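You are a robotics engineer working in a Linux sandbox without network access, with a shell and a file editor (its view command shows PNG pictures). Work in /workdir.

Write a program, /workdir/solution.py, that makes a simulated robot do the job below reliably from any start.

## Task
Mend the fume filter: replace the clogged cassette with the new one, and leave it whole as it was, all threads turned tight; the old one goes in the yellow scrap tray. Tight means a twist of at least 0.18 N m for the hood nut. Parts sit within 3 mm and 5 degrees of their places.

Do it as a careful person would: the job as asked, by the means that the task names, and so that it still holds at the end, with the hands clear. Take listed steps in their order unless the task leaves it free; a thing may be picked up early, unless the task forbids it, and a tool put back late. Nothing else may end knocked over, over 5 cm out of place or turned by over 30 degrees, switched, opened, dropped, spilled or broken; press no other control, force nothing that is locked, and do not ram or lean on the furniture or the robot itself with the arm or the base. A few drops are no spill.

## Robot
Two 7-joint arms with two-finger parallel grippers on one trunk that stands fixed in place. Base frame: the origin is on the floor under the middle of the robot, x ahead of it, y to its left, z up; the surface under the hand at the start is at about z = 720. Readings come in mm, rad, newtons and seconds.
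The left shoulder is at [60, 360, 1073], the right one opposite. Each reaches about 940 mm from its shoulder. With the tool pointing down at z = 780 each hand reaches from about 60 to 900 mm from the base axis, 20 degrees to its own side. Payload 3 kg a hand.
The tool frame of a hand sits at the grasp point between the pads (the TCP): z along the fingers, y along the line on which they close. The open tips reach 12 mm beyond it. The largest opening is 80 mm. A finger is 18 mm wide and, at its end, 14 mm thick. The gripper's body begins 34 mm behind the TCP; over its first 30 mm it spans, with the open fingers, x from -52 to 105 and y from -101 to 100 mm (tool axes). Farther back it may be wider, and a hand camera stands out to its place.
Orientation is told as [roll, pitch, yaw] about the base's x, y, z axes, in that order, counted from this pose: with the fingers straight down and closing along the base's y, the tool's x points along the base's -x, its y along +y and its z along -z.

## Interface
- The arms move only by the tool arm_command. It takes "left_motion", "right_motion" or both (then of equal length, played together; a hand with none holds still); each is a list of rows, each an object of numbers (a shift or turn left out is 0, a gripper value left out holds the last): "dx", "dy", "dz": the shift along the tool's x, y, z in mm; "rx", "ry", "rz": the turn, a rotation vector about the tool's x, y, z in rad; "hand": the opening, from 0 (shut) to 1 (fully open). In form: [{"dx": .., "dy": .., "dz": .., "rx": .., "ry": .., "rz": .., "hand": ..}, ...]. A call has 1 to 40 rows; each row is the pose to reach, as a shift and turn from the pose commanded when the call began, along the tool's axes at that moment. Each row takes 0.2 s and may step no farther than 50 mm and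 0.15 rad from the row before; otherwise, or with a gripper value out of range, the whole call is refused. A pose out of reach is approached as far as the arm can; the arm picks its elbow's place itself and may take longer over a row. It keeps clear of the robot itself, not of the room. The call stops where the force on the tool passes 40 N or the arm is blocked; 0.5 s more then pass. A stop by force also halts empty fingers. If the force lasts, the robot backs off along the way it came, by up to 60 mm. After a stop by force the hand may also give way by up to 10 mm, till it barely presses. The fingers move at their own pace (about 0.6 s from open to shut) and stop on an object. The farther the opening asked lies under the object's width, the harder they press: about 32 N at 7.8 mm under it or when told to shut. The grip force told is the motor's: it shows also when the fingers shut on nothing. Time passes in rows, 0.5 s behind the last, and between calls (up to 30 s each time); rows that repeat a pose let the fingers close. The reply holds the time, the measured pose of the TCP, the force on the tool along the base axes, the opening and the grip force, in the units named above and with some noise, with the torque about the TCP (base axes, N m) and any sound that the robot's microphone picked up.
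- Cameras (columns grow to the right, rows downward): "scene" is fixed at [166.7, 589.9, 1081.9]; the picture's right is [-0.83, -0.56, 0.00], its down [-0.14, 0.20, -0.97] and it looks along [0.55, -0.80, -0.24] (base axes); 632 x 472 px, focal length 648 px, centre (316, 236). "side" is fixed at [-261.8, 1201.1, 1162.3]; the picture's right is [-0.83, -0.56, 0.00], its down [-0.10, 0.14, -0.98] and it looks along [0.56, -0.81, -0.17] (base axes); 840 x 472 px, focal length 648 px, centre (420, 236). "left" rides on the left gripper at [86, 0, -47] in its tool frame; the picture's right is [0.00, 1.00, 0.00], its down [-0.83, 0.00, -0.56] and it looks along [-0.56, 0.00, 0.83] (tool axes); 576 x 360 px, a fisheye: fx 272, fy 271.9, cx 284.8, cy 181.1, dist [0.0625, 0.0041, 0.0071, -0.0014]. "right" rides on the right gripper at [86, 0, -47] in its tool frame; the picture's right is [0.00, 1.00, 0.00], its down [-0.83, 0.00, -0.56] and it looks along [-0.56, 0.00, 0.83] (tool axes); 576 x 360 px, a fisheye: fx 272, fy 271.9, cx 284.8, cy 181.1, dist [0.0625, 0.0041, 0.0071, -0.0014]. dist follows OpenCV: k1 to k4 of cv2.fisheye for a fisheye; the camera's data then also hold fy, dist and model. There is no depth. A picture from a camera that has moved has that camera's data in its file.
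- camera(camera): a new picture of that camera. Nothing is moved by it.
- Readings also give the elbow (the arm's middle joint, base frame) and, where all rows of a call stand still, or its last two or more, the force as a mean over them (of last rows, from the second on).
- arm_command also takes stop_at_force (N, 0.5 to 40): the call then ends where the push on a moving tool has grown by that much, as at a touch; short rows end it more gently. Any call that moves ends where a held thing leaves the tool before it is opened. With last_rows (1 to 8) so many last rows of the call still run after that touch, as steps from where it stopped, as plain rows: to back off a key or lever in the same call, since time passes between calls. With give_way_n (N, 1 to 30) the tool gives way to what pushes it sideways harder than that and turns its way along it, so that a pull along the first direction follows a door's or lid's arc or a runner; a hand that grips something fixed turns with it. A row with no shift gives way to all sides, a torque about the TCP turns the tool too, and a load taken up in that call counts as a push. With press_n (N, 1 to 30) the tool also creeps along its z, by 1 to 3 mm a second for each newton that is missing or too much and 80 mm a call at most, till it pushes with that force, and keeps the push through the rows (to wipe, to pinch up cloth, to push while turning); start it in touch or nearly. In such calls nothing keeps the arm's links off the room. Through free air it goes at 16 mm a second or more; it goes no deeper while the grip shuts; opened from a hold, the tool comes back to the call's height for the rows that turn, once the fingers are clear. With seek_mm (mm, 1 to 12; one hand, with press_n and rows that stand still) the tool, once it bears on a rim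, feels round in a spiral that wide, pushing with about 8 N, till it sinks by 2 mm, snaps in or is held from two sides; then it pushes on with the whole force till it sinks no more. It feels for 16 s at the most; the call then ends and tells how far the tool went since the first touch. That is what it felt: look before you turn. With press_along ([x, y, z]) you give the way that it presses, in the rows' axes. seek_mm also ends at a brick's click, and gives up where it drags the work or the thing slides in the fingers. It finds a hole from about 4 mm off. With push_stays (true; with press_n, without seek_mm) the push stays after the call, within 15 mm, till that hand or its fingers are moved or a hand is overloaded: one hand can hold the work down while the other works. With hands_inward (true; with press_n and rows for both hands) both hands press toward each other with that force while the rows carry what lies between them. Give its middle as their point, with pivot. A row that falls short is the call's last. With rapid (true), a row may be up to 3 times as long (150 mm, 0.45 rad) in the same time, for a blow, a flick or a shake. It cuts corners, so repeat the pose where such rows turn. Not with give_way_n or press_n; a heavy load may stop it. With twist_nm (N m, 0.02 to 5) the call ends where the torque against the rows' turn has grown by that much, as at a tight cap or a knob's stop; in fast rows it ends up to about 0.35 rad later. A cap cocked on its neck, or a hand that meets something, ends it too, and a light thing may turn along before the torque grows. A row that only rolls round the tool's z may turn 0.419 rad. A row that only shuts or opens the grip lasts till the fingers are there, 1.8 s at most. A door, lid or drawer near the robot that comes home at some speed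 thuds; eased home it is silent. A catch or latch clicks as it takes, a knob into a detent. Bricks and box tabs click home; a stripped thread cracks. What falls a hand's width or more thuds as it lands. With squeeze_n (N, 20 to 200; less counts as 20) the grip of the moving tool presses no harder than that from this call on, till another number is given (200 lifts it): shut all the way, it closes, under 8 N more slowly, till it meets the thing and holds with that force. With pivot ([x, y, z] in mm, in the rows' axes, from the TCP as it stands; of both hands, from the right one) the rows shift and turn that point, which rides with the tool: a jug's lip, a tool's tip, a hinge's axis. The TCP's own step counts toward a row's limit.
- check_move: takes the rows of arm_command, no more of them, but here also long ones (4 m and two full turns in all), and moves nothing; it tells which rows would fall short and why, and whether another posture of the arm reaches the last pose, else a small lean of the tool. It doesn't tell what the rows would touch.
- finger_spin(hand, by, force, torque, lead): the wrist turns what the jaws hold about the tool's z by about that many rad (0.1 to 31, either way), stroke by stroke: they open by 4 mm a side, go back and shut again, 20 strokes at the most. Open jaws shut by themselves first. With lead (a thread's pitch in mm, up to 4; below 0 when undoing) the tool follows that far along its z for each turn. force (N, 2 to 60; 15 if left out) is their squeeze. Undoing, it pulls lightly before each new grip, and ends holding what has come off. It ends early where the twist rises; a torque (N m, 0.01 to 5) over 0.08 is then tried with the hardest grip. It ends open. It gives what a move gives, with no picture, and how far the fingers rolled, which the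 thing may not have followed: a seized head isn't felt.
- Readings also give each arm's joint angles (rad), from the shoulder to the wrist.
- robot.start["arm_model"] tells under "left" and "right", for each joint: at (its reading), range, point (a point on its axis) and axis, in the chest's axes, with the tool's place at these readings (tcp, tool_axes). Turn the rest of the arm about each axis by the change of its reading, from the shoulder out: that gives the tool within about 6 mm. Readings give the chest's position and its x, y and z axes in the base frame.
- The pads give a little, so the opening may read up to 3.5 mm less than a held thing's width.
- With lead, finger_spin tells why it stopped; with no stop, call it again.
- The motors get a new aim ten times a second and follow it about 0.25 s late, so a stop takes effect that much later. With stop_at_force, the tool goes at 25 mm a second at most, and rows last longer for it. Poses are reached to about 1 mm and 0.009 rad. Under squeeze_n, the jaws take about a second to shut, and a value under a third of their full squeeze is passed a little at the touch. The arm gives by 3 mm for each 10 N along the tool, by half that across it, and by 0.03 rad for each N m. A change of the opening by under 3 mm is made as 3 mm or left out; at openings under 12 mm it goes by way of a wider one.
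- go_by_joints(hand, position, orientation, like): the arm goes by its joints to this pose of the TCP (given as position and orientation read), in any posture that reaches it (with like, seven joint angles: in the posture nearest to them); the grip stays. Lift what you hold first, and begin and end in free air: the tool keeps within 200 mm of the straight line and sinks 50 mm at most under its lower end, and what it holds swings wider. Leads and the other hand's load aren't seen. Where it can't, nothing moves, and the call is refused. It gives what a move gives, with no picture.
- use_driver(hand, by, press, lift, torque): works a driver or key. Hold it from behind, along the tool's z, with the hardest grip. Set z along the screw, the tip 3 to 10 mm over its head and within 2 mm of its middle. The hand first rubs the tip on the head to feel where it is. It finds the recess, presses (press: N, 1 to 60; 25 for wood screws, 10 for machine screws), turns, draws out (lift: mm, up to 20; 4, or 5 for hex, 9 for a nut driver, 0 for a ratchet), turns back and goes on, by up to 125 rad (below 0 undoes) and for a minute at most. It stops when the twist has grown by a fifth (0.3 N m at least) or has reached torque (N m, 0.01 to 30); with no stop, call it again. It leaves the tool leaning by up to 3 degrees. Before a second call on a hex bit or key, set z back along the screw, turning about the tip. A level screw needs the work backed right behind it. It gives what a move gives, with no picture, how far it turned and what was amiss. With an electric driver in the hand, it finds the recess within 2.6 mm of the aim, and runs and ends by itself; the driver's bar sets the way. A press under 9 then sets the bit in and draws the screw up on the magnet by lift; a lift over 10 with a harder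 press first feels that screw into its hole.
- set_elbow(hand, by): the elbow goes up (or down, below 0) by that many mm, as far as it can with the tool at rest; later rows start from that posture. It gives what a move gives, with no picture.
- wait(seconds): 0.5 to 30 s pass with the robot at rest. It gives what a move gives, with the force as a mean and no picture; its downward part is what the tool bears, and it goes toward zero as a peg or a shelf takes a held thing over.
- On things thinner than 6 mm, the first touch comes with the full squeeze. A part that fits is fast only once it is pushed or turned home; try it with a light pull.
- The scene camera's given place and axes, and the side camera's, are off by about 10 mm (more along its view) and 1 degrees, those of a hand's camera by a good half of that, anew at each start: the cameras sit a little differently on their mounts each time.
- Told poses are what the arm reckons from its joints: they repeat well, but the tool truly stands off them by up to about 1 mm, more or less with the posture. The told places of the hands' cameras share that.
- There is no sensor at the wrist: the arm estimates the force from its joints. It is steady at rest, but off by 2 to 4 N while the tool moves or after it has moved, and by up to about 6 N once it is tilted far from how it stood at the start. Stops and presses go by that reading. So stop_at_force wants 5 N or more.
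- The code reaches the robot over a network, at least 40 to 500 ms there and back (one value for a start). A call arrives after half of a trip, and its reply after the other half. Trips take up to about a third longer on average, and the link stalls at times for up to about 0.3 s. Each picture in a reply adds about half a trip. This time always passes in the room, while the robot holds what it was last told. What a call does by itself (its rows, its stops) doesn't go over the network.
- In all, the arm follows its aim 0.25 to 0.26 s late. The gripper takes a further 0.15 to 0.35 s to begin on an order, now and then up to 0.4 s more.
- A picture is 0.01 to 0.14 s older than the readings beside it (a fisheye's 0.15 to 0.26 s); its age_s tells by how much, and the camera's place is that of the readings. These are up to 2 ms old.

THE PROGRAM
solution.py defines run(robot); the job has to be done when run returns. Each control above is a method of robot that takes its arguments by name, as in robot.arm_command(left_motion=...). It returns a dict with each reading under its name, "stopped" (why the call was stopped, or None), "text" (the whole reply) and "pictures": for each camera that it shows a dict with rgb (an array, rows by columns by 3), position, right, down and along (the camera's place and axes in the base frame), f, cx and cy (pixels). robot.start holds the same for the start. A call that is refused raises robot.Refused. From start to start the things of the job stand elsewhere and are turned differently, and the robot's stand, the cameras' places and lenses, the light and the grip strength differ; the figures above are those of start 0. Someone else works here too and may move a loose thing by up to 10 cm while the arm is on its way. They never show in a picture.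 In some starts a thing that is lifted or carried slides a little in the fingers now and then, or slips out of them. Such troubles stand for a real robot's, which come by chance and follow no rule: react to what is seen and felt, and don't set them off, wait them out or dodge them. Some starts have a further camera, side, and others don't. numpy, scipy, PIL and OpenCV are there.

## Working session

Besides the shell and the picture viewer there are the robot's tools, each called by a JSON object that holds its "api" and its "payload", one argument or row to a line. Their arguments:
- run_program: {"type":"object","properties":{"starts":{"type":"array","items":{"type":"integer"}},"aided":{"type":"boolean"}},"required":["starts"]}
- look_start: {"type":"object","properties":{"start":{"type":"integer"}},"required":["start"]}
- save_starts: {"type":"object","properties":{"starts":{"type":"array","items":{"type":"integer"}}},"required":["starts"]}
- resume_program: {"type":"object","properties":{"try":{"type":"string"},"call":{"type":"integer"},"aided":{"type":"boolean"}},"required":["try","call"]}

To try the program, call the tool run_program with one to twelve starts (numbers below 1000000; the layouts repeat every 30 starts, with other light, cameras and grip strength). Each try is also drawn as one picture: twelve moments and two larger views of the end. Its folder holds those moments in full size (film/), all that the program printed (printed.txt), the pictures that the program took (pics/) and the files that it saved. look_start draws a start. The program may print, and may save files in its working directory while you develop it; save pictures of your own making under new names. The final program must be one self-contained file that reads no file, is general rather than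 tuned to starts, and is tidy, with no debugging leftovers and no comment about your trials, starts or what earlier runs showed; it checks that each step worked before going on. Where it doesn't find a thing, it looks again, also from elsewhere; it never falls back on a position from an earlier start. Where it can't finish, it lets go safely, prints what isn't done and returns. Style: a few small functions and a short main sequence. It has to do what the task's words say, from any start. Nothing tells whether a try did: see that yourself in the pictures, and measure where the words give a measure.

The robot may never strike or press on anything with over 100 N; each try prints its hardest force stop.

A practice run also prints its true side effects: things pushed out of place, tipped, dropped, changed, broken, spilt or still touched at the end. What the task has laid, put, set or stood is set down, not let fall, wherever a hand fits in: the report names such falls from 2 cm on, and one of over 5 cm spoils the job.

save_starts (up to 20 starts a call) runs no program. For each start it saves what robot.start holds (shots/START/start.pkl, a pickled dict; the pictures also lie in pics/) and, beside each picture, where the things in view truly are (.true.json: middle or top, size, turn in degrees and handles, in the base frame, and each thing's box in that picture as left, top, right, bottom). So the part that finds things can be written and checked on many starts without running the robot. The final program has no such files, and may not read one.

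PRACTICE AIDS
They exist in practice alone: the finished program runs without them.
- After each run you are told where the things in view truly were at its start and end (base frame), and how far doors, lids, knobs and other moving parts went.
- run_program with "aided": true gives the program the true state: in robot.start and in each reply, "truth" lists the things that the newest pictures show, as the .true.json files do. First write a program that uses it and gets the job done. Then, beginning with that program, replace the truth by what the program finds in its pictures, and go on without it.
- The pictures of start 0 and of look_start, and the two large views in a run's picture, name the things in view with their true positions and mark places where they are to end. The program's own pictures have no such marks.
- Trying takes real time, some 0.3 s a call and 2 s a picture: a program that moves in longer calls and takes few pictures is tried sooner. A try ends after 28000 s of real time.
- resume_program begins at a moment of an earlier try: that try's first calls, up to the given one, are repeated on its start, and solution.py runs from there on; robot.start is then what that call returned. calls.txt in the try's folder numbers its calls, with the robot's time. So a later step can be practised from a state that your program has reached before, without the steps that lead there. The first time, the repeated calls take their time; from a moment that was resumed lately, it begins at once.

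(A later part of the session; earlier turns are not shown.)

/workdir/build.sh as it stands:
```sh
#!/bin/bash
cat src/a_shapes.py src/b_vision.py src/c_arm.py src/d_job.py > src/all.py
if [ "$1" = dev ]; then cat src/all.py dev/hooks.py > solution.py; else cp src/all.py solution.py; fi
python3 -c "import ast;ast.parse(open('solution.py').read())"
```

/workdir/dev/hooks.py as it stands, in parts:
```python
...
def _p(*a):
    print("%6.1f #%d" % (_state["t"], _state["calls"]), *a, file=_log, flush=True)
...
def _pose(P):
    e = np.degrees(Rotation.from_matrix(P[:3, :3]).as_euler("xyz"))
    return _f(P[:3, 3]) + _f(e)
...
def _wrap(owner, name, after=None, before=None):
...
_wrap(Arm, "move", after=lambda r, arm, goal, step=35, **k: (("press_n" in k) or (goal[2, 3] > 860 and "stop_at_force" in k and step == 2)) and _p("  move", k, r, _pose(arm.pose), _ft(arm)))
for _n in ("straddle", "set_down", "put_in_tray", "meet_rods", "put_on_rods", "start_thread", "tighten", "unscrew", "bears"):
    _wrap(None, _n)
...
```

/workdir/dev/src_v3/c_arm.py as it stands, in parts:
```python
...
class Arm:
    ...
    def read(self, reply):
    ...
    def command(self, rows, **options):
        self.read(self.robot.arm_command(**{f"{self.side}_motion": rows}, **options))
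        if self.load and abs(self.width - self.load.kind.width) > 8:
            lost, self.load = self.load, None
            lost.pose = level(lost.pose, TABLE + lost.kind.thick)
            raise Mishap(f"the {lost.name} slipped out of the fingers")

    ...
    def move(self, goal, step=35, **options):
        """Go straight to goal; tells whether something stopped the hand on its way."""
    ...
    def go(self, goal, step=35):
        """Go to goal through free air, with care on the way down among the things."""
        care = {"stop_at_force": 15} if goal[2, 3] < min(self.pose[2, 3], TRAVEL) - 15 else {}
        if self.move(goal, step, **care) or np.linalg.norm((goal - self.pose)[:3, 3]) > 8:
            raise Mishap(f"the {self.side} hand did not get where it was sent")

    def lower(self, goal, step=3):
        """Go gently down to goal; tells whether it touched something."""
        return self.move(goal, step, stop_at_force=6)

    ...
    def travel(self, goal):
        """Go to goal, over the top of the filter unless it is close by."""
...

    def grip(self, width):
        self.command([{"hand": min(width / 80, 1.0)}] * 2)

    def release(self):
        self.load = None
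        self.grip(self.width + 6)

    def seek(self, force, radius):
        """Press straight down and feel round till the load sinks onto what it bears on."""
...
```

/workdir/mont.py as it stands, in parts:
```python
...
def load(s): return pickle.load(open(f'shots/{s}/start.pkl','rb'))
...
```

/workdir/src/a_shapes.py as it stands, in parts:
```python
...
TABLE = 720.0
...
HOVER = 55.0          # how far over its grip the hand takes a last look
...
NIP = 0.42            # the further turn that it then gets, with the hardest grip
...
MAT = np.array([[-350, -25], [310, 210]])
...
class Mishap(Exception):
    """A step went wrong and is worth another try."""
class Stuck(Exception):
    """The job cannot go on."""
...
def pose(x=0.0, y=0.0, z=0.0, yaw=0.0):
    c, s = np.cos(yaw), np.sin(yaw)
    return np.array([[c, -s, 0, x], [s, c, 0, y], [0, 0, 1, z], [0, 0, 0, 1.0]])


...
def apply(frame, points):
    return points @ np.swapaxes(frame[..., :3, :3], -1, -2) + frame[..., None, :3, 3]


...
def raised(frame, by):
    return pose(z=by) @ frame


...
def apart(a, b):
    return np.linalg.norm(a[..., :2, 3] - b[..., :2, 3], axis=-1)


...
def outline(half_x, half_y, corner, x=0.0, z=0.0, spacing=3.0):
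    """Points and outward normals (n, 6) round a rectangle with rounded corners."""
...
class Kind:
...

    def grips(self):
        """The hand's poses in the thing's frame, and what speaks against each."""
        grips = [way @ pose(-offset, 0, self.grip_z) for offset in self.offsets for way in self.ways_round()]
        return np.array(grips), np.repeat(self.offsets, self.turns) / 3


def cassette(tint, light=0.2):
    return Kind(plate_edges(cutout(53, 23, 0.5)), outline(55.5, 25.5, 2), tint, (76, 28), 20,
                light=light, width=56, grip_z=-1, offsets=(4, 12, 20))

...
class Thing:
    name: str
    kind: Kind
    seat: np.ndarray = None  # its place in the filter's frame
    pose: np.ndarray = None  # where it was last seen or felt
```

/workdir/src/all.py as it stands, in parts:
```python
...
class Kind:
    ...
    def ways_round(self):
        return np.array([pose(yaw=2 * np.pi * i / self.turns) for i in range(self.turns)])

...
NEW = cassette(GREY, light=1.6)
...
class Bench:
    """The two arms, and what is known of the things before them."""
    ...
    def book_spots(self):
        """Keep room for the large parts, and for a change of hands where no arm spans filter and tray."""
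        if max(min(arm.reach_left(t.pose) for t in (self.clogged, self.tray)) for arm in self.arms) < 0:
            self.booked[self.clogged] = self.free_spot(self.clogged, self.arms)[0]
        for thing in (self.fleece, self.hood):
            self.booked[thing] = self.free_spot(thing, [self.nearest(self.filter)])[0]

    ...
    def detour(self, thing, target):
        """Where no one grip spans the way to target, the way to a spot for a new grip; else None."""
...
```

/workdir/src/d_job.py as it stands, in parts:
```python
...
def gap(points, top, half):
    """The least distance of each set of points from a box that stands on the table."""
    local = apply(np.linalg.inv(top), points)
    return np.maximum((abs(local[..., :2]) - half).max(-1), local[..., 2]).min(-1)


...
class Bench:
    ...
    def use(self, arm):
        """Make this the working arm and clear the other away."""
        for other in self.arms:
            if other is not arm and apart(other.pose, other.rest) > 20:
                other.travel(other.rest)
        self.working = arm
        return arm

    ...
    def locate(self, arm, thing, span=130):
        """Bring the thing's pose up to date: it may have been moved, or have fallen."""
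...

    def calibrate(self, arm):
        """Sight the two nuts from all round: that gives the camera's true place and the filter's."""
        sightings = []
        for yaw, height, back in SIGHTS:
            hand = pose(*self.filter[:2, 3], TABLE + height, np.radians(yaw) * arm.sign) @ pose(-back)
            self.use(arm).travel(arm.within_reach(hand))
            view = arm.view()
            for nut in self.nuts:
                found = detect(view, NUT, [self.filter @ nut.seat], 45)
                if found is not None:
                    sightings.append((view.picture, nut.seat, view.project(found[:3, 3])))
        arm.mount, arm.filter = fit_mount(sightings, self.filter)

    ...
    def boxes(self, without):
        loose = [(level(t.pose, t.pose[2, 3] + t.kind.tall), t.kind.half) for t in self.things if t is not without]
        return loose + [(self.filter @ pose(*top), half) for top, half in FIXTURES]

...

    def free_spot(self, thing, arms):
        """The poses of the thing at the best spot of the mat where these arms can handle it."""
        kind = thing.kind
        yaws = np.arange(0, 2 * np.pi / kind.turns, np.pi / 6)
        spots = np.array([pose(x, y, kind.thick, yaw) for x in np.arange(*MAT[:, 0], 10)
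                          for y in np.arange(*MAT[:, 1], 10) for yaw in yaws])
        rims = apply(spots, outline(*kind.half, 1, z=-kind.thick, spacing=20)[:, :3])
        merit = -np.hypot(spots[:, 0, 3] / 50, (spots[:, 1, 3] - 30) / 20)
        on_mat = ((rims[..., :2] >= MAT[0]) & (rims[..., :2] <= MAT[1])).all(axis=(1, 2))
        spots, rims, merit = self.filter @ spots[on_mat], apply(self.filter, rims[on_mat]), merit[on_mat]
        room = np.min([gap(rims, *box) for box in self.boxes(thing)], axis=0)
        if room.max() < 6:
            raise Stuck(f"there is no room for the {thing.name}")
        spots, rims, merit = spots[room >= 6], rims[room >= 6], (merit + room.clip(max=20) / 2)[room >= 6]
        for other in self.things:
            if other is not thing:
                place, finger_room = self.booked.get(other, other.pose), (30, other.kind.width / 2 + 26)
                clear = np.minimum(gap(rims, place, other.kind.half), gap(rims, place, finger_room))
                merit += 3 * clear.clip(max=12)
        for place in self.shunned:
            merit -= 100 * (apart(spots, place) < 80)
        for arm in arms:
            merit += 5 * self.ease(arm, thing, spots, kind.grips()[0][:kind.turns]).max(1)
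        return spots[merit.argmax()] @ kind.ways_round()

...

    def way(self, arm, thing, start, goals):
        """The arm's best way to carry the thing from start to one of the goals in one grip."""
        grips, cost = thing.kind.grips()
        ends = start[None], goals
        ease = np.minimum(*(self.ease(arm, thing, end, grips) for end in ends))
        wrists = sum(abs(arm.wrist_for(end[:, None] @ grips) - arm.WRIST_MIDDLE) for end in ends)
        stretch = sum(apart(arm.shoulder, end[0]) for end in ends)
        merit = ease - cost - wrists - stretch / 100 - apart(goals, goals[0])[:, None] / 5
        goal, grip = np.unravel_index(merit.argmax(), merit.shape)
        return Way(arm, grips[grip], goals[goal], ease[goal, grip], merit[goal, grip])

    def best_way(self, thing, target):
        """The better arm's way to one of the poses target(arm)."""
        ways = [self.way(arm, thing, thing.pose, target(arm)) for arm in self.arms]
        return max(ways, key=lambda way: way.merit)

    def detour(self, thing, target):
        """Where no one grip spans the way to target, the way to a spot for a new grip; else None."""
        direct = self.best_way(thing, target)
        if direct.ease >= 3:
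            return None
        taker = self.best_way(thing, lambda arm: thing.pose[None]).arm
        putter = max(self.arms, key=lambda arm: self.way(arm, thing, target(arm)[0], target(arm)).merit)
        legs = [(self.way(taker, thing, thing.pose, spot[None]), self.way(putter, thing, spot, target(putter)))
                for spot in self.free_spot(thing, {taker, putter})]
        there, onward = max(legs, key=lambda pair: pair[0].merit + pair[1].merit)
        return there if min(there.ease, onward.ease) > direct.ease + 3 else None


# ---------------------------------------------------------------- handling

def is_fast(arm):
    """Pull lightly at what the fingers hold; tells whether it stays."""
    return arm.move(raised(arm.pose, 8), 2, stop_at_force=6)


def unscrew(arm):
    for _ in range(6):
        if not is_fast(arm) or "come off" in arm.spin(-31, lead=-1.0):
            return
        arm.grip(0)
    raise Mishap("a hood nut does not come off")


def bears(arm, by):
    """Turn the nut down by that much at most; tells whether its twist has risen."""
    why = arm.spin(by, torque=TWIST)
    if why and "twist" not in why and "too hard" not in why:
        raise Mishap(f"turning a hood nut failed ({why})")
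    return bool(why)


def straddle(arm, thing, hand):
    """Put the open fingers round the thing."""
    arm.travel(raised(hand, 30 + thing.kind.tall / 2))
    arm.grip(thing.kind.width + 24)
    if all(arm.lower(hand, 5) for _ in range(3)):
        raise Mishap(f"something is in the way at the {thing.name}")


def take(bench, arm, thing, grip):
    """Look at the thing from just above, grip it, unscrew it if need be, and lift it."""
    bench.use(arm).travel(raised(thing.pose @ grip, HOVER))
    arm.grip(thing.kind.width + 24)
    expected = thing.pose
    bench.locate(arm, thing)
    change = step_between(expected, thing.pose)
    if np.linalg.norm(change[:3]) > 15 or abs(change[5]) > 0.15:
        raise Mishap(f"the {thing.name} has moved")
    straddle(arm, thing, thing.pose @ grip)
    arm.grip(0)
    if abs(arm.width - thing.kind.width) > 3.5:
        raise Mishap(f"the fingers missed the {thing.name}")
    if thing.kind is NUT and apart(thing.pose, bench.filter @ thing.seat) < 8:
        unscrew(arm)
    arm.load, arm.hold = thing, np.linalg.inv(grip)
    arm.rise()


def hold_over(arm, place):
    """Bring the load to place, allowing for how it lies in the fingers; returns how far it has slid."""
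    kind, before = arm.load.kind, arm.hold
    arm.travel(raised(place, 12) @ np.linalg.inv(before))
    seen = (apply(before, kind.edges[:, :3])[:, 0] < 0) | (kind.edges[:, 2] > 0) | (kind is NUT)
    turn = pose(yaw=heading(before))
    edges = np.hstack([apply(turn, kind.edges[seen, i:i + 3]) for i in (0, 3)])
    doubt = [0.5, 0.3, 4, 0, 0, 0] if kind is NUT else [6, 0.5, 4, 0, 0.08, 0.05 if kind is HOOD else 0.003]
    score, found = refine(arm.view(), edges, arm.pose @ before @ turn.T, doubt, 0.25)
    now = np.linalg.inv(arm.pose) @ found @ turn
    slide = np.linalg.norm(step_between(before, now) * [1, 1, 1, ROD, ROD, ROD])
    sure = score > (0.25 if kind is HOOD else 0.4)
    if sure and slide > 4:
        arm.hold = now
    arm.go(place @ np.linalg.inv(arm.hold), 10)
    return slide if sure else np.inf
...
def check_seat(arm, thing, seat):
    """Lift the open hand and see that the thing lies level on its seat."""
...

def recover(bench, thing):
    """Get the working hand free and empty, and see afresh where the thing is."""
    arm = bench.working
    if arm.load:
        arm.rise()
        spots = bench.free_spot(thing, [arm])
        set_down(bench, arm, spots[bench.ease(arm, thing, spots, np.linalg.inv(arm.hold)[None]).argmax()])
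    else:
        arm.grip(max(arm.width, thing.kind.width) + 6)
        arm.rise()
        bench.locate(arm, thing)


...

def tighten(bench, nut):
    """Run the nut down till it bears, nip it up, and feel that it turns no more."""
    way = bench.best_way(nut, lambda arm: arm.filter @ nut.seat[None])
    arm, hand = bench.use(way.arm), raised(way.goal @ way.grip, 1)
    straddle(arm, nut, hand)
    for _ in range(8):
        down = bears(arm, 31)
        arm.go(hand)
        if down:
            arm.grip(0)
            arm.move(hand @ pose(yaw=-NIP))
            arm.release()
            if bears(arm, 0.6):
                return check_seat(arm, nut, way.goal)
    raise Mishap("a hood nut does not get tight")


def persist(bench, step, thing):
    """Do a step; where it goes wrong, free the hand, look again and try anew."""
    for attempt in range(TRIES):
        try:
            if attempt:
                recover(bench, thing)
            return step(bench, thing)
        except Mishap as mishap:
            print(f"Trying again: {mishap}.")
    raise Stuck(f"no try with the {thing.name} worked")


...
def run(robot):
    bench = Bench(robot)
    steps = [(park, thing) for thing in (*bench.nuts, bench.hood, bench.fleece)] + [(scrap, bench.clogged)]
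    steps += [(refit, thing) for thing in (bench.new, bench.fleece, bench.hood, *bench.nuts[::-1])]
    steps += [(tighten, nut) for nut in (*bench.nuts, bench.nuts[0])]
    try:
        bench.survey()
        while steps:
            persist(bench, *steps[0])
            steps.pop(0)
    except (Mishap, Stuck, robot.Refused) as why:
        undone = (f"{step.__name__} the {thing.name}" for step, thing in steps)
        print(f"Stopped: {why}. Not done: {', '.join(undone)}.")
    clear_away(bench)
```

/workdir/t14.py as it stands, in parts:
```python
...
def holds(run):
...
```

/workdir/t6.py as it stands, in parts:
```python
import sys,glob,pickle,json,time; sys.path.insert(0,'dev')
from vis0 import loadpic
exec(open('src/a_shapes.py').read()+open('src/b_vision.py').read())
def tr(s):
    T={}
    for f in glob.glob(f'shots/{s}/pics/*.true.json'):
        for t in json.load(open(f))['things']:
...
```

```bash
cd /workdir; python3 - <<'EOF'
def rep(a,b):
    global s
    assert s.count(a)==1,a
    s=s.replace(a,b)

p='src/a_shapes.py'; s=open(p).read()
rep('''        return np.array(grips), np.repeat(self.offsets, self.turns) / 3
''','''        return np.array(grips), np.repeat(self.offsets, self.turns) / 3

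    def touches(self):
        """The same for a hand that rests its fingertips on the thing."""
        return np.array([pose(z=self.tall + 12, yaw=i * np.pi / 6) for i in range(12)]), 0
''')
rep('''    pose: np.ndarray = None  # where it was last seen or felt
''','''    pose: np.ndarray = None  # where it was last seen or felt

    def on_mat(self):
        return self.pose[2, 3] < TABLE + self.kind.thick + 2
''')
open(p,'w').write(s)

p='src/c_arm.py'; s=open(p).read()
rep('''    def grip(self, width):
        self.command([{"hand": min(width / 80, 1.0)}] * 2)
''','''    def grip(self, width):
        """Set the opening. A stop halts the fingers, so the order is then given again."""
        for _ in range(3):
            self.command([{"hand": min(width / 80, 1.0)}] * 2)
            if not self.stopped:
                return
        raise Mishap(f"the {self.side} fingers are blocked")
''')
open(p,'w').write(s)

p='src/d_job.py'; s=open(p).read()
rep('''    def calibrate(self, arm):
''','''    def look_round(self):
        for thing in filter(Thing.on_mat, self.things):
            self.locate(self.working, thing)

    def calibrate(self, arm):
''')
a=s.index("    def free_spot(self, thing, arms):"); b=s.index("        for other in self.things:\n            if other is not thing:")
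s=s[:a]+'''    def clearance(self, thing, places):
        """How far the thing at each place is from the others; below 0 where it is over the mat's edge."""
        rims = thing.kind.footprint(places)
        room = np.min([gap(rims, *box) for box in self.boxes(thing)], axis=0)
        flat = apply(np.linalg.inv(self.filter), rims)[..., :2]
        inside = np.minimum(flat - MAT[0], MAT[1] - flat).min(axis=(1, 2))
        return np.where(inside > -0.01, room, np.minimum(room, inside))

    def free_spot(self, thing, arms):
        """The poses of the thing at the best spot of the mat where these arms can handle it."""
        kind = thing.kind
        yaws = np.arange(0, 2 * np.pi / kind.turns, np.pi / 6)
        local = np.array([pose(x, y, kind.thick, yaw) for x in np.arange(*MAT[:, 0], 10)
                          for y in np.arange(*MAT[:, 1], 10) for yaw in yaws])
        room = self.clearance(thing, self.filter @ local)
        if room.max() < 6:
            raise Stuck(f"there is no room for the {thing.name}")
        merit = room.clip(max=20) / 2 - np.hypot(local[:, 0, 3] / 50, (local[:, 1, 3] - 30) / 20)
        spots, merit = self.filter @ local[room >= 6], merit[room >= 6]
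        rims = kind.footprint(spots)
'''+s[b:]
rep('''    def way(self, arm, thing, start, goals):
        """The arm's best way to carry the thing from start to one of the goals in one grip."""
        grips, cost = thing.kind.grips()
''','''    def way(self, arm, thing, start, goals, holds=Kind.grips):
        """The arm's best way to bring the thing from start to one of the goals in one grip."""
        grips, cost = holds(thing.kind)
''')
rep('''    def best_way(self, thing, target):
        """The better arm's way to one of the poses target(arm)."""
        ways = [self.way(arm, thing, thing.pose, target(arm)) for arm in self.arms]
''','''    def best_way(self, thing, target, holds=Kind.grips):
        """The better arm's way to one of the poses target(arm)."""
        ways = [self.way(arm, thing, thing.pose, target(arm), holds) for arm in self.arms]
''')
rep('''        return there if min(there.ease, onward.ease) > direct.ease + 3 else None
''','''        return there if min(there.ease, onward.ease) > direct.ease + 3 else None

    def way_out(self, thing):
        """Where there is no room to grip a thing on the mat, the way to draw it clear; else None."""
        def ease(places):
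            return np.max([self.ease(arm, thing, places, thing.kind.grips()[0]) for arm in self.arms], (0, 2))

        now = ease(thing.pose[None])[0]
        if now >= 3 or not thing.on_mat():
            return None
        places = np.array([pose(run * np.cos(angle), run * np.sin(angle)) @ thing.pose
                           for angle in np.arange(24) * np.pi / 12 for run in range(10, 200, 10)])
        room = np.minimum.accumulate(self.clearance(thing, places).reshape(24, -1), axis=1).ravel()
        gain = ease(places) - now
        best = np.argmax(gain + 3 * room.clip(max=5) - apart(places, thing.pose) / 50)
        return self.best_way(thing, lambda arm: places[[best]], Kind.touches) if gain[best] > 3 else None
''')
rep('''def take(bench, arm, thing, grip):
    """Look at the thing from just above, grip it, unscrew it if need be, and lift it."""
    bench.use(arm).travel(raised(thing.pose @ grip, HOVER))
''','''def approach(bench, arm, thing, grip):
    """Look at the thing from just above, and see that it is still where it was."""
    bench.use(arm).travel(raised(thing.pose @ grip, HOVER))
''')
rep('''        raise Mishap(f"the {thing.name} has moved")
    straddle''','''        raise Mishap(f"the {thing.name} has moved")


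def draw_clear(bench, thing):
    """Where a hand has no room to grip the thing, draw it along the mat under the fingertips."""
    way = bench.way_out(thing)
    if way is None:
        return
    arm = way.arm
    approach(bench, arm, thing, way.grip)
    arm.grip(12)
    arm.lower(raised(thing.pose @ way.grip, -6), 5)
    if abs((arm.pose - thing.pose @ way.grip)[2, 3]) > 4:
        raise Mishap(f"the fingertips missed the {thing.name}")
    arm.move(way.goal @ way.grip, 5, press_n=5)
    arm.go(raised(arm.pose, HOVER), 15)
    thing.pose = way.goal
    bench.locate(arm, thing)
    if bench.way_out(thing):
        raise Mishap(f"there is still no room round the {thing.name}")


def take(bench, arm, thing, grip):
    """Grip the thing, unscrew it if need be, and lift it."""
    approach(bench, arm, thing, grip)
    straddle''')
a=s.index("def tighten(bench, nut):"); b=s.index("def persist(")
s=s[:a]+'''def run_down(bench, nut):
    """Turn the nut till it bears on the hood; returns the arm and its pose round the nut."""
    way = bench.best_way(nut, lambda arm: arm.filter @ nut.seat[None])
    arm, hand = bench.use(way.arm), raised(way.goal @ way.grip, 1)
    straddle(arm, nut, hand)
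    for _ in range(8):
        down = bears(arm, 31)
        arm.go(hand)
        if down:
            return arm, hand
    raise Mishap("a hood nut does not come to bear")


def tighten(bench, nut):
    """Nip the nut up with the hardest grip, and feel that it turns no more."""
    arm, hand = run_down(bench, nut)
    arm.grip(0)
    arm.move(hand @ pose(yaw=-NIP))
    arm.release()
    if not bears(arm, 0.6):
        raise Mishap("a hood nut still turns")
    check_seat(arm, nut, arm.filter @ nut.seat)


'''+s[b:]
rep('''                recover(bench, thing)
            return step(bench, thing)
''','''                recover(bench, thing)
            if attempt == 2:
                bench.look_round()
            draw_clear(bench, thing)
            return step(bench, thing)
''')
rep('''    steps += [(tighten, nut) for nut in (*bench.nuts, bench.nuts[0])]
''','''    left, right = bench.nuts
    steps += [(run_down, left), (tighten, right), (tighten, left), (tighten, right)]
''')
open(p,'w').write(s)

p='src/a_shapes.py'; s=open(p).read()
rep('''    def grips(self):
''','''    def footprint(self, places):
        """For each place, points round the thing's foot."""
        return apply(places, outline(*self.half, 1, z=-self.thick, spacing=20)[:, :3])

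    def grips(self):
''')
open(p,'w').write(s)
EOF
./build.sh; cat t10.py; timeout 550 python3 t10.py > /tmp/t10_new.txt 2>&1; cat /tmp/t10_new.txt
```

```text
# offline planner check on all layouts
import pickle,time,types,sys
from t6 import tr
exec(open('src/all.py').read())
def sim(s,draw):
    d=pickle.load(open(f'shots/{s}/start.pkl','rb')); T=tr(s); b=Bench(types.SimpleNamespace(start=d))
    b.filter=pose(*T['inlet hood']['centre'][:2],720,np.pi/2)
    for a in b.arms: a.filter=b.filter
    for t in b.things[:5]: t.pose=b.filter@t.seat
    b.new.pose=pose(*T['new cassette']['centre'][:2],740,np.radians(T['new cassette']['yaw'])); b.tray.pose=pose(*T['yellow scrap tray']['centre'][:2],745,np.radians(T['yellow scrap tray']['yaw']))
    b.book_spots(); out=[]; im=np.full((330,760,3),255,np.uint8)
    draw.append(im); cv2.putText(im,str(s),(5,25),0,1,(0,0,0),2)
    def P(p): return np.round(np.stack([380-(p[...,1]-b.filter[1,3]),90-(p[...,0]-b.filter[0,3])],-1)).astype(np.int32)
    def box(T,half,col,th=1): cv2.polylines(im,[P(apply(T,np.array([[1,1,0],[1,-1,0],[-1,-1,0],[-1,1,0]])*[*half,0]))],True,col,th)
    box(b.filter,(108,42),(0,0,0)); box(b.tray.pose,TRAY.half,(0,200,200),2); box(b.new.pose,NEW.half,(0,200,0),2); box(b.filter@pose(-26,65),(344,138),(200,200,200))
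    if b.clogged in b.booked: box(b.booked[b.clogged],(70,22),(255,180,255))
    def do(t,w,direct,col):
        arm,grip,goal=w.arm,w.grip,w.goal
        e=(b.ease(arm,t,t.pose[None],grip[None])[0,0],b.ease(arm,t,goal[None],grip[None])[0,0]); off=np.linalg.norm(grip[:2,3])
        out.append('%s%s%s%s%s'%(t.name.split()[-1][:1].upper() if 'nut' in t.name else t.name[:2],arm.side[0],'' if direct else '*','' if min(e)>9 else '(%.0f,%.0f)'%e,'' if off<5 else '+%d'%off))
        t.pose=goal; b.booked.pop(t,None)
        if goal[2,3]<742: box(goal,t.kind.half,col or (255,0,255),2)
    def go(t,target,col=None):
        d=None if col else b.detour(t,target)
        if d: do(t,d,False,col)
        do(t,b.best_way(t,target),True,col)
    for t,c in zip(b.things[:4],((0,0,255),(0,0,255),(90,90,90),(255,0,0))): go(t,lambda arm:b.free_spot(t,[arm]),c)
    inside=np.array([pose(x,0,-1)@w for x in (0,-10,10) for w in NEW.ways_round()])
    go(b.clogged,lambda arm:b.tray.pose@inside)
    for t in (b.new,b.fleece,b.hood,*b.nuts[::-1]):
        ways=t.kind.ways_round()[:1 if t in (b.hood,b.fleece) else None]; go(t,lambda arm:arm.filter@t.seat@ways)
    cv2.putText(im,str(s),(5,25),0,1,(0,0,0),2)
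    return out
ims=[]
for s in range(30):
    try: print(s,*sim(s,ims),flush=True)
    except Stuck as e: print(s,e)
cv2.imwrite('v/a.png',cv2.resize(np.vstack([np.hstack(ims[i:i+4]) for i in range(0,28,4)]+[np.hstack(ims[28:]*2)]),None,fx=.6,fy=.6,interpolation=cv2.INTER_AREA))
0 Nl Nr inr flr clr nel+12 flr inr Nr Nl
1 Nl Nr inl flr clr(10,-0) nel flr inl Nr Nl
2 Nl Nr inl flr(10,6) clr nel flr(6,10) inr Nr Nl
3 Nl Nl inl fll cll* clr nel(3,10) fll inl Nl Nl
4 Nl Nl inr fll clr nel fll inr Nr Nl
5 Nl Nl inl fll cll nel(3,10) fll inl Nl Nl
6 Nl Nl inl fll cll nel(8,10) fll inl Nl Nl
7 Nr Nr inl fll clr nel fll inl Nr Nr
8 Nl Nr inl fll clr(5,10)+20 nel(-9,10) fll inl Nr Nl
9 Nl Nl inl fll cll nel fll inl Nl Nl
10 Nl Nr inl flr clr nel flr inl Nr Nl
11 Nl Nl inl fll cll* clr nel fll inl Nl Nl
12 Nl Nl inl fll cll* clr nel fll inl Nl Nl
13 Nl Nr inl flr clr nel(8,10)+12 flr inl Nr Nl
14 Nl Nl inl fll cll nel fll inl Nl Nl
15 Nl Nr inl flr clr nel flr inl Nr Nl
16 Nl Nl inr fll cll nel fll inr Nl Nl
17 Nl Nl inl fll cll* clr(10,1) nel(5,10) fll inl Nl Nl
18 Nl Nr inl flr clr nel flr inl Nr Nl
19 Nl Nl inl fll cll* clr nel fll inl Nl Nl
20 Nl Nr inr flr clr(10,7)+12 nel(10,1)+20 flr inr Nr Nl
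21 Nl Nl(1,7) inl fll cll(10,8)+12 nel fll inl Nl(10,1) Nl
22 Nl Nl inl fll(10,8) cll nel fll(8,10) inl Nl Nl
23 Nl Nl inl fll cll nel fll inl Nl Nl
24 Nl Nr inl fll clr(5,10)+20 nel fll inl Nr Nl
25 Nl Nl inl fll cll* clr nel+12 fll inl Nl Nl
26 Nl Nl(1,8) inl fll cll* clr+12 nel fll inl Nl(8,1) Nl
27 Nl Nl inr fll clr nel fll inr Nl Nl
28 Nl Nr inl fll clr(5,10)+20 nel fll inl Nr Nl
29 Nl Nl inl fll cll nel(8,10) fll inl Nl Nl
```

```bash
cd /workdir; cat > t22.py <<'EOF'
import pickle,time,types,sys
from t6 import tr
exec(open('src/all.py').read())
rnd=np.random.default_rng(1)
def sim(s):
    d=pickle.load(open(f'shots/{s}/start.pkl','rb')); T=tr(s); b=Bench(types.SimpleNamespace(start=d))
    b.filter=pose(*T['inlet hood']['centre'][:2],720,np.pi/2)
    for a in b.arms: a.filter=b.filter
    for t in b.things[:5]: t.pose=b.filter@t.seat
    b.new.pose=pose(*T['new cassette']['centre'][:2],740,np.radians(T['new cassette']['yaw'])); b.tray.pose=pose(*T['yellow scrap tray']['centre'][:2],745,np.radians(T['yellow scrap tray']['yaw']))
    b.book_spots(); out=[]
    def go(t,target,direct=False):
        d=None if direct else b.detour(t,target)
        if d: t.pose=d.goal
        t.pose=b.best_way(t,target).goal; b.booked.pop(t,None)
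    for t in b.things[:4]: go(t,lambda arm:b.free_spot(t,[arm]),True)
    inside=np.array([pose(x,0,-1)@w for x in (0,-10,10) for w in NEW.ways_round()])
    go(b.clogged,lambda arm:b.tray.pose@inside)
    def take_ease(t): return max(b.ease(a,t,t.pose[None],t.kind.grips()[0]).max() for a in b.arms)
    for t in (b.new,b.fleece,b.hood,*b.nuts[::-1]):
        home=t.pose; w=b.way_out(t)
        if w: out.append('NOMINAL %s e%.0f draw %.0f ease %.0f'%(t.name,take_ease(t),apart(w.goal,home),w.ease))
        n=c=bad=0; worst=[]
        for i in range(40):
            a=rnd.uniform(0,7); r=rnd.uniform(40,100); t.pose=pose(r*np.cos(a),r*np.sin(a))@home@pose(yaw=rnd.uniform(-.3,.3))
            rims=t.kind.footprint(t.pose[None]); loc=apply(np.linalg.inv(b.filter),rims)
            if min(gap(rims,*x)[0] for x in b.boxes(t))<10 or loc[...,1].max()>235: continue
            n+=1; e=take_ease(t)
            if e<3:
                c+=1; w=b.way_out(t); start=t.pose
                if w: 
                    path=np.array([pose(*((w.goal-start)[:2,3]*f))@start for f in np.linspace(0,1,12)]); rr=min(gap(t.kind.footprint(path),*x).min() for x in b.boxes(t))
                    t.pose=w.goal
                if not w or w.ease<0 or take_ease(t)<3 or rr<2: bad+=1; worst.append((np.round((np.linalg.inv(b.filter)@start)[:2,3]).tolist(),round(e),w and round(w.ease),round(take_ease(t)),w and round(rr)))
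        out.append('%s %d/%d/%d %s'%(t.name[:3],n,c,bad,worst[:2] or ''))
        t.pose=home
        ways=t.kind.ways_round()[:1 if t in (b.hood,b.fleece) else None]; go(t,lambda arm:arm.filter@t.seat@ways)
    return out
for s in map(int,sys.argv[1:]): print(s,*sim(s),sep=' | ',flush=True)
EOF
nproc; for k in 0 1 2; do (OMP_NUM_THREADS=1 timeout 560 python3 t22.py $(seq $k 3 29) > /tmp/t22_$k.txt 2>&1 &) ; done; sleep 200; cat /tmp/t22_*.txt | sort -n | cut -c1-330
```

```text
2
0 | new 24/7/0  | fle 0/0/0  | inl 13/1/0  | hoo 25/0/0  | hoo 23/4/3 [([-34.0, 75.0], -9, -9, 10, 15), ([46.0, 71.0], -12, -12, 10, 13)]
1 | new 25/9/0  | fle 19/2/1 [([-42.0, 99.0], -25, 5, -21, 6)] | inl 12/0/0  | hoo 29/13/5 [([60.0, 76.0], -3, -3, 10, 17), ([-86.0, 71.0], -2, -2, 10, 14)] | hoo 30/16/11 [([147.0, -60.0], -20, -9, 10, 21), ([158.0, -52.0], -1, -9, 10, 34)]
2 | new 14/0/0  | fle 4/4/4 [([-262.0, -38.0], -17, 10, 10, -25), ([-216.0, -40.0], -17, 10, 10, -25)] | inl 20/12/0  | hoo 17/4/4 [([-339.0, -34.0], -21, -9, 7, 33), ([-291.0, -79.0], -21, -9, 10, 13)] | hoo 32/16/13 [([147.0, -50.0], -13, -9, 10, 21), ([158.0, -42.0], -7, -9, 10, 34)]
3 | new 12/5/0  | fle 35/7/0  | inl 7/0/0  | hoo 26/4/1 [([111.0, 53.0], -2, -2, 10, 10)] | hoo 21/6/5 [([-53.0, 70.0], -13, -13, 10, 12), ([54.0, 69.0], -13, -13, 10, 10)]
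4 | new 12/2/0  | fle 8/0/0  | inl 0/0/0  | hoo 29/6/2 [([22.0, 80.0], -3, -3, 10, 22), ([9.0, 79.0], -4, -4, 10, 19)] | hoo 37/9/7 [([177.0, -30.0], -1, -6, 10, 52), ([281.0, -70.0], -14, -9, 10, 23)]
5 | new 4/0/0  | fle 23/11/1 [([374.0, 132.0], -42, -7, 10, 13)] | inl 6/1/1 [([21.0, 101.0], -27, 10, -17, 5)] | hoo 37/12/10 [([168.0, -37.0], -3, -9, 10, 43), ([252.0, -70.0], -21, -9, 10, 24)] | hoo 19/7/3 [([34.0, 69.0], -13, -13, 10, 10), ([59.0, 74.0], -5, -5, 10, 15)]
6 | new 24/18/1 [([321.0, -7.0], -4, 0, 10, 26)] | fle 16/1/0  | inl 9/0/0  | hoo 23/6/2 [([-66.0, 77.0], -2, -2, 10, 17), ([41.0, 77.0], -4, -4, 10, 18)] | hoo 32/14/6 [([159.0, -38.0], -8, -8, 10, 34), ([167.0, -49.0], -9, -9, 10, 41)]
7 | new 6/3/0  | fle 22/13/0  | inl 40/10/0  | hoo 26/16/13 [([-247.0, -67.0], -15, -9, 10, 27), ([-346.0, -3.0], -16, -16, 10, 26)] | hoo 21/11/9 [([-148.0, -24.0], -5, -9, 1, 18), ([-142.0, -13.0], -5, -5, 10, 21)]
8 | NOMINAL new cassette e-9 draw 70 ease 10 | new 4/4/1 [([330.0, -37.0], -17, -5, 10, -17)] | fle 22/1/0  | inl 3/0/0  | hoo 22/5/1 [([31.0, 77.0], -4, -4, 10, 18)] | hoo 30/12/9 [([159.0, -48.0], -10, -9, 10, 34), ([167.0, -59.0], -9, -9, 10, 34)]
9 | new 21/9/0  | fle 13/2/0  | inl 3/0/0  | hoo 26/10/6 [([60.0, 77.0], -7, -7, 10, 17), ([55.0, 82.0], -1, -1, 10, 25)] | hoo 30/9/7 [([174.0, -43.0], -2, -3, 10, 48), ([116.0, -44.0], -13, -9, 10, -8)]
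10 | new 14/7/0  | fle 15/12/3 [([-186.0, -35.0], -17, 10, 10, -25), ([-185.0, -63.0], -19, -4, 10, 7)] | inl 37/16/0  | hoo 12/3/2 [([-40.0, 77.0], -7, -7, 10, 11), ([-45.0, 82.0], -5, -1, 10, 15)] | hoo 26/7/3 [([51.0, 80.0], -1, -1, 10, 21), ([35.0, 78.0], -3, -3, 10, 18)]
11 | new 11/3/1 [([179.0, -13.0], -5, -2, 10, 17)] | fle 0/0/0  | inl 10/1/0  | hoo 35/8/3 [([28.0, 71.0], -10, -10, 10, 11), ([-12.0, 76.0], -7, -7, 10, 19)] | hoo 40/2/2 [([377.0, 70.0], -13, -13, 10, 28), ([374.0, 54.0], -7, -7, 10, 33)]
12 | new 17/0/0  | fle 14/1/0  | inl 4/0/0  | hoo 36/5/5 [([19.0, 69.0], -13, -13, 10, 11), ([-51.0, 71.0], -13, -13, 10, 11)] | hoo 33/16/9 [([181.0, -64.0], -15, -9, 10, 28), ([111.0, -46.0], -12, -10, 10, -10)]
13 | new 1/0/0  | fle 20/9/0  | inl 30/15/2 [([357.0, 74.0], -38, -3, 10, 20), ([359.0, 67.0], -38, -4, 10, 21)] | hoo 25/15/13 [([-301.0, -61.0], -17, -9, 10, 31), ([-361.0, 16.0], -34, -34, 10, 11)] | hoo 37/16/16 [([160.0, -49.0], -4, -9, 10, 37), ([161.0, -76.0], -20, -10, 10, 17)]
14 | new 10/9/5 [([301.0, -24.0], -16, 5, 10, -9), ([236.0, -63.0], -18, -4, 10, -4)] | fle 17/0/0  | inl 3/0/0  | hoo 25/5/3 [([60.0, 77.0], -6, -6, 10, 19), ([-50.0, 83.0], -1, -1, 10, 23)] | hoo 34/19/14 [([181.0, -74.0], -21, -9, 10, 18), ([111.0, -56.0], -4, -4, 10, -9)]
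15 | new 7/1/1 [([172.0, 27.0], -5, 10, 10, -3)] | fle 4/0/0  | inl 14/2/0  | hoo 19/1/0  | hoo 40/7/3 [([342.0, -25.0], -18, -9, 10, 62), ([306.0, -62.0], -6, -6, 10, 31)]
16 | new 5/1/0  | fle 19/11/0  | inl 2/0/0  | hoo 32/3/2 [([368.0, 92.0], -5, -5, 10, 34), ([372.0, 63.0], -5, -5, 10, 30)] | hoo 38/15/15 [([320.0, -62.0], -12, -9, 10, 33), ([247.0, -63.0], -10, -9, 10, 32)]
17 | new 5/4/3 [([198.0, -34.0], -17, 10, 10, 1), ([195.0, -35.0], -17, 10, 10, 1)] | fle 10/5/0  | inl 26/0/0  | hoo 34/9/9 [([-334.0, 103.0], 3, 0, 10, 38), ([-335.0, 101.0], -8, -9, 10, 40)] | hoo 40/13/9 [([340.0, -32.0], -19, -9, 10, 62), ([372.0, -25.0], -21, -10, 10, 32)]
18 | new 13/0/0  | fle 8/1/1 [([-297.0, 129.0], -10, 6, 10, -10)] | inl 25/13/0  | hoo 21/0/0  | hoo 35/13/10 [([205.0, -62.0], -12, -9, 10, 32), ([113.0, -42.0], -20, -9, 10, -9)]
19 | new 4/0/0  | fle 10/10/4 [([199.0, -59.0], -17, -1, 10, 8), ([233.0, -46.0], -17, 10, 10, -4)] | inl 31/11/0  | hoo 22/2/1 [([-134.0, 78.0], -1, -1, 10, 12)] | hoo 31/7/5 [([29.0, 81.0], -3, -3, 10, 21), ([47.0, 73.0], -11, -11, 10, 13)]
20 | new 22/1/1 [([171.0, 1.0], -6, 7, 10, -20)] | fle 12/0/0  | inl 0/0/0  | hoo 24/15/14 [([-181.0, -60.0], -2, -2, 10, 9), ([-146.0, -75.0], -21, -13, 10, -25)] | hoo 23/7/6 [([5.0, 78.0], -6, -6, 10, 18), ([57.0, 83.0], -1, -1, 10, 23)]
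21 | new 6/5/5 [([314.0, -42.0], -18, -17, 10, -14), ([270.0, -37.0], -17, -7, 10, 23)] | fle 4/0/0  | inl 14/13/0  | hoo 38/0/0  | hoo 30/10/8 [([200.0, -47.0], -16, -14, 10, 45), ([130.0, -44.0], -15, -13, 10, 5)]
22 | new 18/1/0  | fle 0/0/0  | inl 4/1/0  | hoo 40/0/0  | hoo 31/5/4 [([66.0, 68.0], -5, -5, 10, 11), ([-22.0, 77.0], -5, -5, 10, 17)]
23 | new 17/8/3 [([319.0, -26.0], -17, -3, 10, 18), ([188.0, -38.0], -17, 5, 10, -10)] | fle 6/1/0  | inl 5/0/0  | hoo 40/0/0  | hoo 31/4/4 [([56.0, 68.0], -14, -14, 10, 11), ([-32.0, 77.0], -5, -5, 10, 17)]
24 | new 4/2/2 [([199.0, -16.0], -7, 10, 10, -5), ([226.0, -31.0], -17, 5, 10, -11)] | fle 18/0/0  | inl 14/6/0  | hoo 27/20/17 [([-171.0, -34.0], -1, 1, 5, -14), ([-177.0, -39.0], -1, -9, 10, -18)] | hoo 40/12/11 [([388.0, 23.0], -22, -22, 10, 15), ([329.0, -34.0], -12, -9, 10, 59)]
25 | new 10/3/2 [([151.0, -13.0], -12, -4, 10, -24), ([206.0, -0.0], -3, 5, 10, -1)] | fle 11/3/0  | inl 13/0/0  | hoo 31/3/0  | hoo 31/13/6 [([174.0, -23.0], -1, -9, 10, 51), ([169.0, -32.0], -1, -9, 10, 45)]
26 | new 0/0/0  | fle 23/11/0  | inl 6/0/0  | hoo 22/3/0  | hoo 38/18/16 [([239.0, -44.0], -14, -12, 10, 49), ([244.0, -50.0], -21, -19, 10, 42)]
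27 | new 4/1/0  | fle 15/0/0  | inl 14/2/0  | hoo 40/15/11 [([354.0, -20.0], -14, -9, 10, 48), ([276.0, -51.0], -2, -2, 10, 44)] | hoo 27/7/5 [([99.0, 66.0], -3, -3, 10, 12), ([118.0, 41.0], -4, -4, 10, 16)]
```

```bash
cd /workdir; python3 - <<'EOF'
def rep(a,b):
    global s
    assert s.count(a)==1,a
    s=s.replace(a,b)
p='src/a_shapes.py'; s=open(p).read()
rep('''        return np.array([pose(z=self.tall + 12, yaw=i * np.pi / 6) for i in range(12)]), 0
''','''        touches = [pose(yaw=i * np.pi / 6) @ pose(-offset, 0, self.tall + 12) for offset in (0, 10) for i in range(12)]
        return np.array(touches), np.repeat((0, 3), 12)
'''.replace("touches = [pose(yaw=i * np.pi / 6) @ pose(-offset, 0, self.tall + 12) for offset in (0, 10) for i in range(12)]","touches = [pose(yaw=i * np.pi / 6) @ pose(x, 0, self.tall + 12) for x in (0, -10) for i in range(12)]"))
open(p,'w').write(s)
p='src/d_job.py'; s=open(p).read()
a=s.index("    def clearance(self, thing, places):"); b=s.index("    def free_spot(")
s=s[:a]+'''    def clearance(self, thing, places):
        """How far the thing at each place is from the others."""
        rims = thing.kind.footprint(places)
        return np.min([gap(rims, *box) for box in self.boxes(thing)], axis=0)

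    def overhang(self, thing, places):
        """How far the thing at each place reaches over the mat's edge."""
        rims = thing.kind.footprint(np.linalg.inv(self.filter) @ places)[..., :2]
        return np.maximum(MAT[0] - rims, rims - MAT[1]).max(axis=(1, 2)).clip(min=0)

'''+s[b:]
rep('''        room = self.clearance(thing, self.filter @ local)
        if room.max() < 6:
            raise Stuck(f"there is no room for the {thing.name}")
        merit = room.clip(max=20) / 2 - np.hypot(local[:, 0, 3] / 50, (local[:, 1, 3] - 30) / 20)
        spots, merit = self.filter @ local[room >= 6], merit[room >= 6]
        rims = kind.footprint(spots)
''','''        spots = self.filter @ local
        room = self.clearance(thing, spots)
        free = (room >= 6) & (self.overhang(thing, spots) < 0.01)
        if not free.any():
            raise Stuck(f"there is no room for the {thing.name}")
        merit = room.clip(max=20) / 2 - np.hypot(local[:, 0, 3] / 50, (local[:, 1, 3] - 30) / 20)
        spots, rims, merit = spots[free], kind.footprint(spots[free]), merit[free]
''')
rep('''        gain = ease(places) - now
        best = np.argmax(gain + 3 * room.clip(max=5) - apart(places, thing.pose) / 50)
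''','''        free = (room > 0) & (self.overhang(thing, places) <= self.overhang(thing, thing.pose[None]))
        gain = np.where(free, ease(places) - now, -np.inf)
        best = np.argmax(gain + room.clip(max=8) - apart(places, thing.pose) / 50)
''')
open(p,'w').write(s)
EOF
./build.sh; grep -h -A3 -E "moved|!!" runs/017*/log.txt | cut -c1-170 | head -40; sed -i 's/<10 or loc/<20 or loc/' t22.py; for k in 0 1; do (OMP_NUM_THREADS=1 timeout 560 python3 t22.py $(seq $k 2 29) > /tmp/t22_$k.txt 2>&1 &) ; done; rm /tmp/t22_2.txt; sleep 170; cat /tmp/t22_*.txt | sort -n | cut -c1-300
```

```text
 670.0 #168 !! Mishap the fingers missed the clogged cassette in take
 670.0 #168 --- recover clogged cassette
 674.6 #172   locate clogged cassette [606.7 298.9 740.0][0.0 0.0 90.1] est-true [1.7 0.9 0.0] dyaw 0.1 tilt 0
 680.4 #175   locate scrap tray [752.7 -141.3 745.0][0.0 0.0 120.1] est-true [0.7 0.7 0.5] dyaw 0.1 tilt 0
--
 745.4 #193 !! Mishap something is in the way at the fleece cassette in straddle
 745.4 #193 --- recover fleece cassette
 749.3 #197   locate fleece cassette [678.2 189.5 740.0][0.0 0.0 -26.1] est-true [0.2 0.5 0.0] dyaw -0.1 tilt 0
 749.3 #197 carry left grip [20.0 -0.0 -1.0][0.0 0.0 180.0] goal [774.8 -28.6 830.0][0.0 0.0 90.2] ease 2.9 put_on_rods
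--
 836.5 #255 !! Mishap the fingers missed the hood nut in take
 836.5 #255 --- recover hood nut
 841.2 #259   locate hood nut [651.7 81.5 735.0][0.0 0.0 90.1] est-true [-0.3 -1.5 0.5] dyaw -0.9 tilt 0
 841.2 #259 carry left grip [0.0 0.0 0.0][0.0 0.0 -150.0] goal [825.3 102.9 853.0][0.0 0.0 90.3] ease 0.6 start_thread
0 | new 22/6/0  | fle 0/0/0  | inl 9/0/0  | hoo 23/0/0  | hoo 21/2/0 
1 | new 21/7/0  | fle 16/0/0  | inl 11/0/0  | hoo 23/7/0  | hoo 26/12/7 [([147.0, -60.0], -20, -9, 10, 32), ([158.0, -52.0], -1, 0, 10, 38)]
2 | new 22/0/0  | fle 1/1/0  | inl 12/4/0  | hoo 12/6/6 [([-309.0, -35.0], -21, -9, 10, 58), ([-288.0, -60.0], -11, -3, 10, 32)] | hoo 20/10/5 [([172.0, -34.0], -6, -2, 10, 47), ([181.0, -60.0], -4, -4, 10, 33)]
3 | new 7/2/0  | fle 32/6/0  | inl 6/0/0  | hoo 24/2/0  | hoo 16/1/0 
4 | new 4/0/0  | fle 6/0/0  | inl 0/0/0  | hoo 31/6/0  | hoo 39/9/5 [([325.0, -33.0], -10, -9, 10, 61), ([168.0, -21.0], -7, -3, 10, 42)]
5 | new 1/0/0  | fle 19/8/0  | inl 3/0/0  | hoo 31/10/4 [([207.0, -68.0], -16, -9, 10, 26), ([193.0, -71.0], -15, -5, 10, 21)] | hoo 19/0/0 
6 | new 21/18/0  | fle 11/0/0  | inl 2/0/0  | hoo 20/4/0  | hoo 27/6/4 [([174.0, -43.0], -2, -2, 10, 48), ([159.0, -39.0], -1, 0, 10, 33)]
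7 | new 2/2/0  | fle 13/6/0  | inl 34/14/0  | hoo 20/12/7 [([-347.0, 80.0], -11, -1, 10, 21), ([-320.0, -29.0], -21, -9, 10, 40)] | hoo 21/9/4 [([-176.0, -43.0], -4, -4, 10, 54), ([-136.0, -52.0], -20, -10, 10, 25)]
8 | NOMINAL new cassette e-9 draw 40 ease 10 | new 0/0/0  | fle 21/1/0  | inl 1/0/0  | hoo 22/4/0  | hoo 25/11/7 [([166.0, -67.0], -10, -9, 10, 26), ([179.0, -73.0], -21, -9, 10, 22)]
9 | new 18/7/0  | fle 16/0/0  | inl 2/0/0  | hoo 23/3/0  | hoo 26/11/6 [([166.0, -57.0], -9, -9, 10, 36), ([179.0, -63.0], -13, -3, 10, 32)]
10 | new 7/2/0  | fle 5/4/0  | inl 31/13/0  | hoo 7/0/0  | hoo 19/3/0 
11 | new 4/2/0  | fle 0/0/0  | inl 6/0/0  | hoo 34/4/0  | hoo 40/3/1 [([377.0, 67.0], -10, 0, 10, 30)]
12 | new 15/0/0  | fle 7/0/0  | inl 1/0/0  | hoo 34/7/0  | hoo 28/10/5 [([155.0, -42.0], -5, -5, 10, 35), ([192.0, -64.0], -16, -9, 10, 28)]
13 | new 0/0/0  | fle 17/6/0  | inl 25/13/0  | hoo 19/8/8 [([-301.0, -30.0], -13, -11, 10, 63), ([-334.0, -35.0], -21, -9, 10, 39)] | hoo 30/8/6 [([205.0, -72.0], -21, -9, 10, 22), ([150.0, -32.0], -6, -9, 10, 25)]
14 | new 5/5/0  | fle 17/0/0  | inl 0/0/0  | hoo 26/8/0  | hoo 26/5/2 [([154.0, -47.0], -5, -1, 10, 35), ([174.0, -31.0], -1, 0, 10, 48)]
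15 | new 4/0/0  | fle 2/0/0  | inl 6/2/0  | hoo 15/0/0  | hoo 40/2/0 
16 | new 6/2/0  | fle 13/8/0  | inl 1/0/0  | hoo 30/2/1 [([371.0, 90.0], -11, -2, 10, 33)] | hoo 37/14/7 [([314.0, -60.0], -10, 0, 10, 34), ([306.0, -69.0], -21, -9, 10, 26)]
17 | new 0/0/0  | fle 11/5/0  | inl 26/2/0  | hoo 32/3/2 [([-340.0, 138.0], -5, -7, 10, 32), ([-348.0, 160.0], -15, -5, 10, 26)] | hoo 39/10/8 [([329.0, -24.0], -12, -9, 10, 61), ([334.0, -30.0], -17, -11, 10, 62)]
18 | new 10/1/0  | fle 2/0/0  | inl 22/14/0  | hoo 18/2/0  | hoo 30/13/5 [([138.0, -52.0], -19, -9, 10, 20), ([162.0, -39.0], -7, -3, 10, 38)]
19 | new 6/0/0  | fle 7/7/2 [([257.0, -34.0], -17, 10, 3, 6), ([210.0, -44.0], -17, 10, 3, 8)] | inl 28/8/0  | hoo 17/1/0  | hoo 29/8/0 
20 | new 17/0/0  | fle 9/0/0  | inl 0/0/0  | hoo 22/15/10 [([-161.0, -62.0], -5, -5, 10, 31), ([-161.0, -69.0], -21, -9, 10, 25)] | hoo 20/6/0 
21 | new 5/5/2 [([318.0, -27.0], -17, -4, 10, 18), ([250.0, -43.0], -17, -1, 10, 9)] | fle 3/1/0  | inl 10/5/0  | hoo 38/0/0  | hoo 26/15/7 [([161.0, -43.0], -13, -5, 10, 41), ([180.0, -59.0], -28, -17, 10, 34)]
22 | new 3/0/0  | fle 0/0/0  | inl 8/0/0  | hoo 40/2/1 [([320.0, -14.0], -2, -2, 10, 79)] | hoo 25/4/0 
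23 | new 15/13/0  | fle 1/0/0  | inl 4/0/0  | hoo 40/0/0  | hoo 25/4/0 
24 | new 0/0/0  | fle 13/0/0  | inl 10/2/0  | hoo 19/14/5 [([-173.0, -69.0], -21, -9, 10, 23), ([-120.0, -62.0], -23, -14, 10, 21)] | hoo 38/8/4 [([376.0, 25.0], -17, -7, 10, 26), ([370.0, -17.0], -12, -9, 10, 34)]
25 | new 4/1/0  | fle 10/3/0  | inl 3/0/0  | hoo 23/0/0  | hoo 27/7/3 [([165.0, -63.0], -13, -3, 10, 29), ([155.0, -15.0], -1, -4, 10, 30)]
```

```bash
cd /workdir; python3 - <<'EOF'
s=open('dev/hooks.py').read()
s=s.replace('for _n in ("straddle",','''_wrap(Bench, "way_out", after=lambda r, b, t: r and _p("  way_out", r.arm.side, _pose(r.grip), "goal", _pose(r.goal), "ease %.1f" % r.ease))
for _n in ("approach", "draw_clear", "run_down", "straddle",''')
open('dev/hooks.py','w').write(s)
EOF
./build.sh dev
```

```text
(no output)
```

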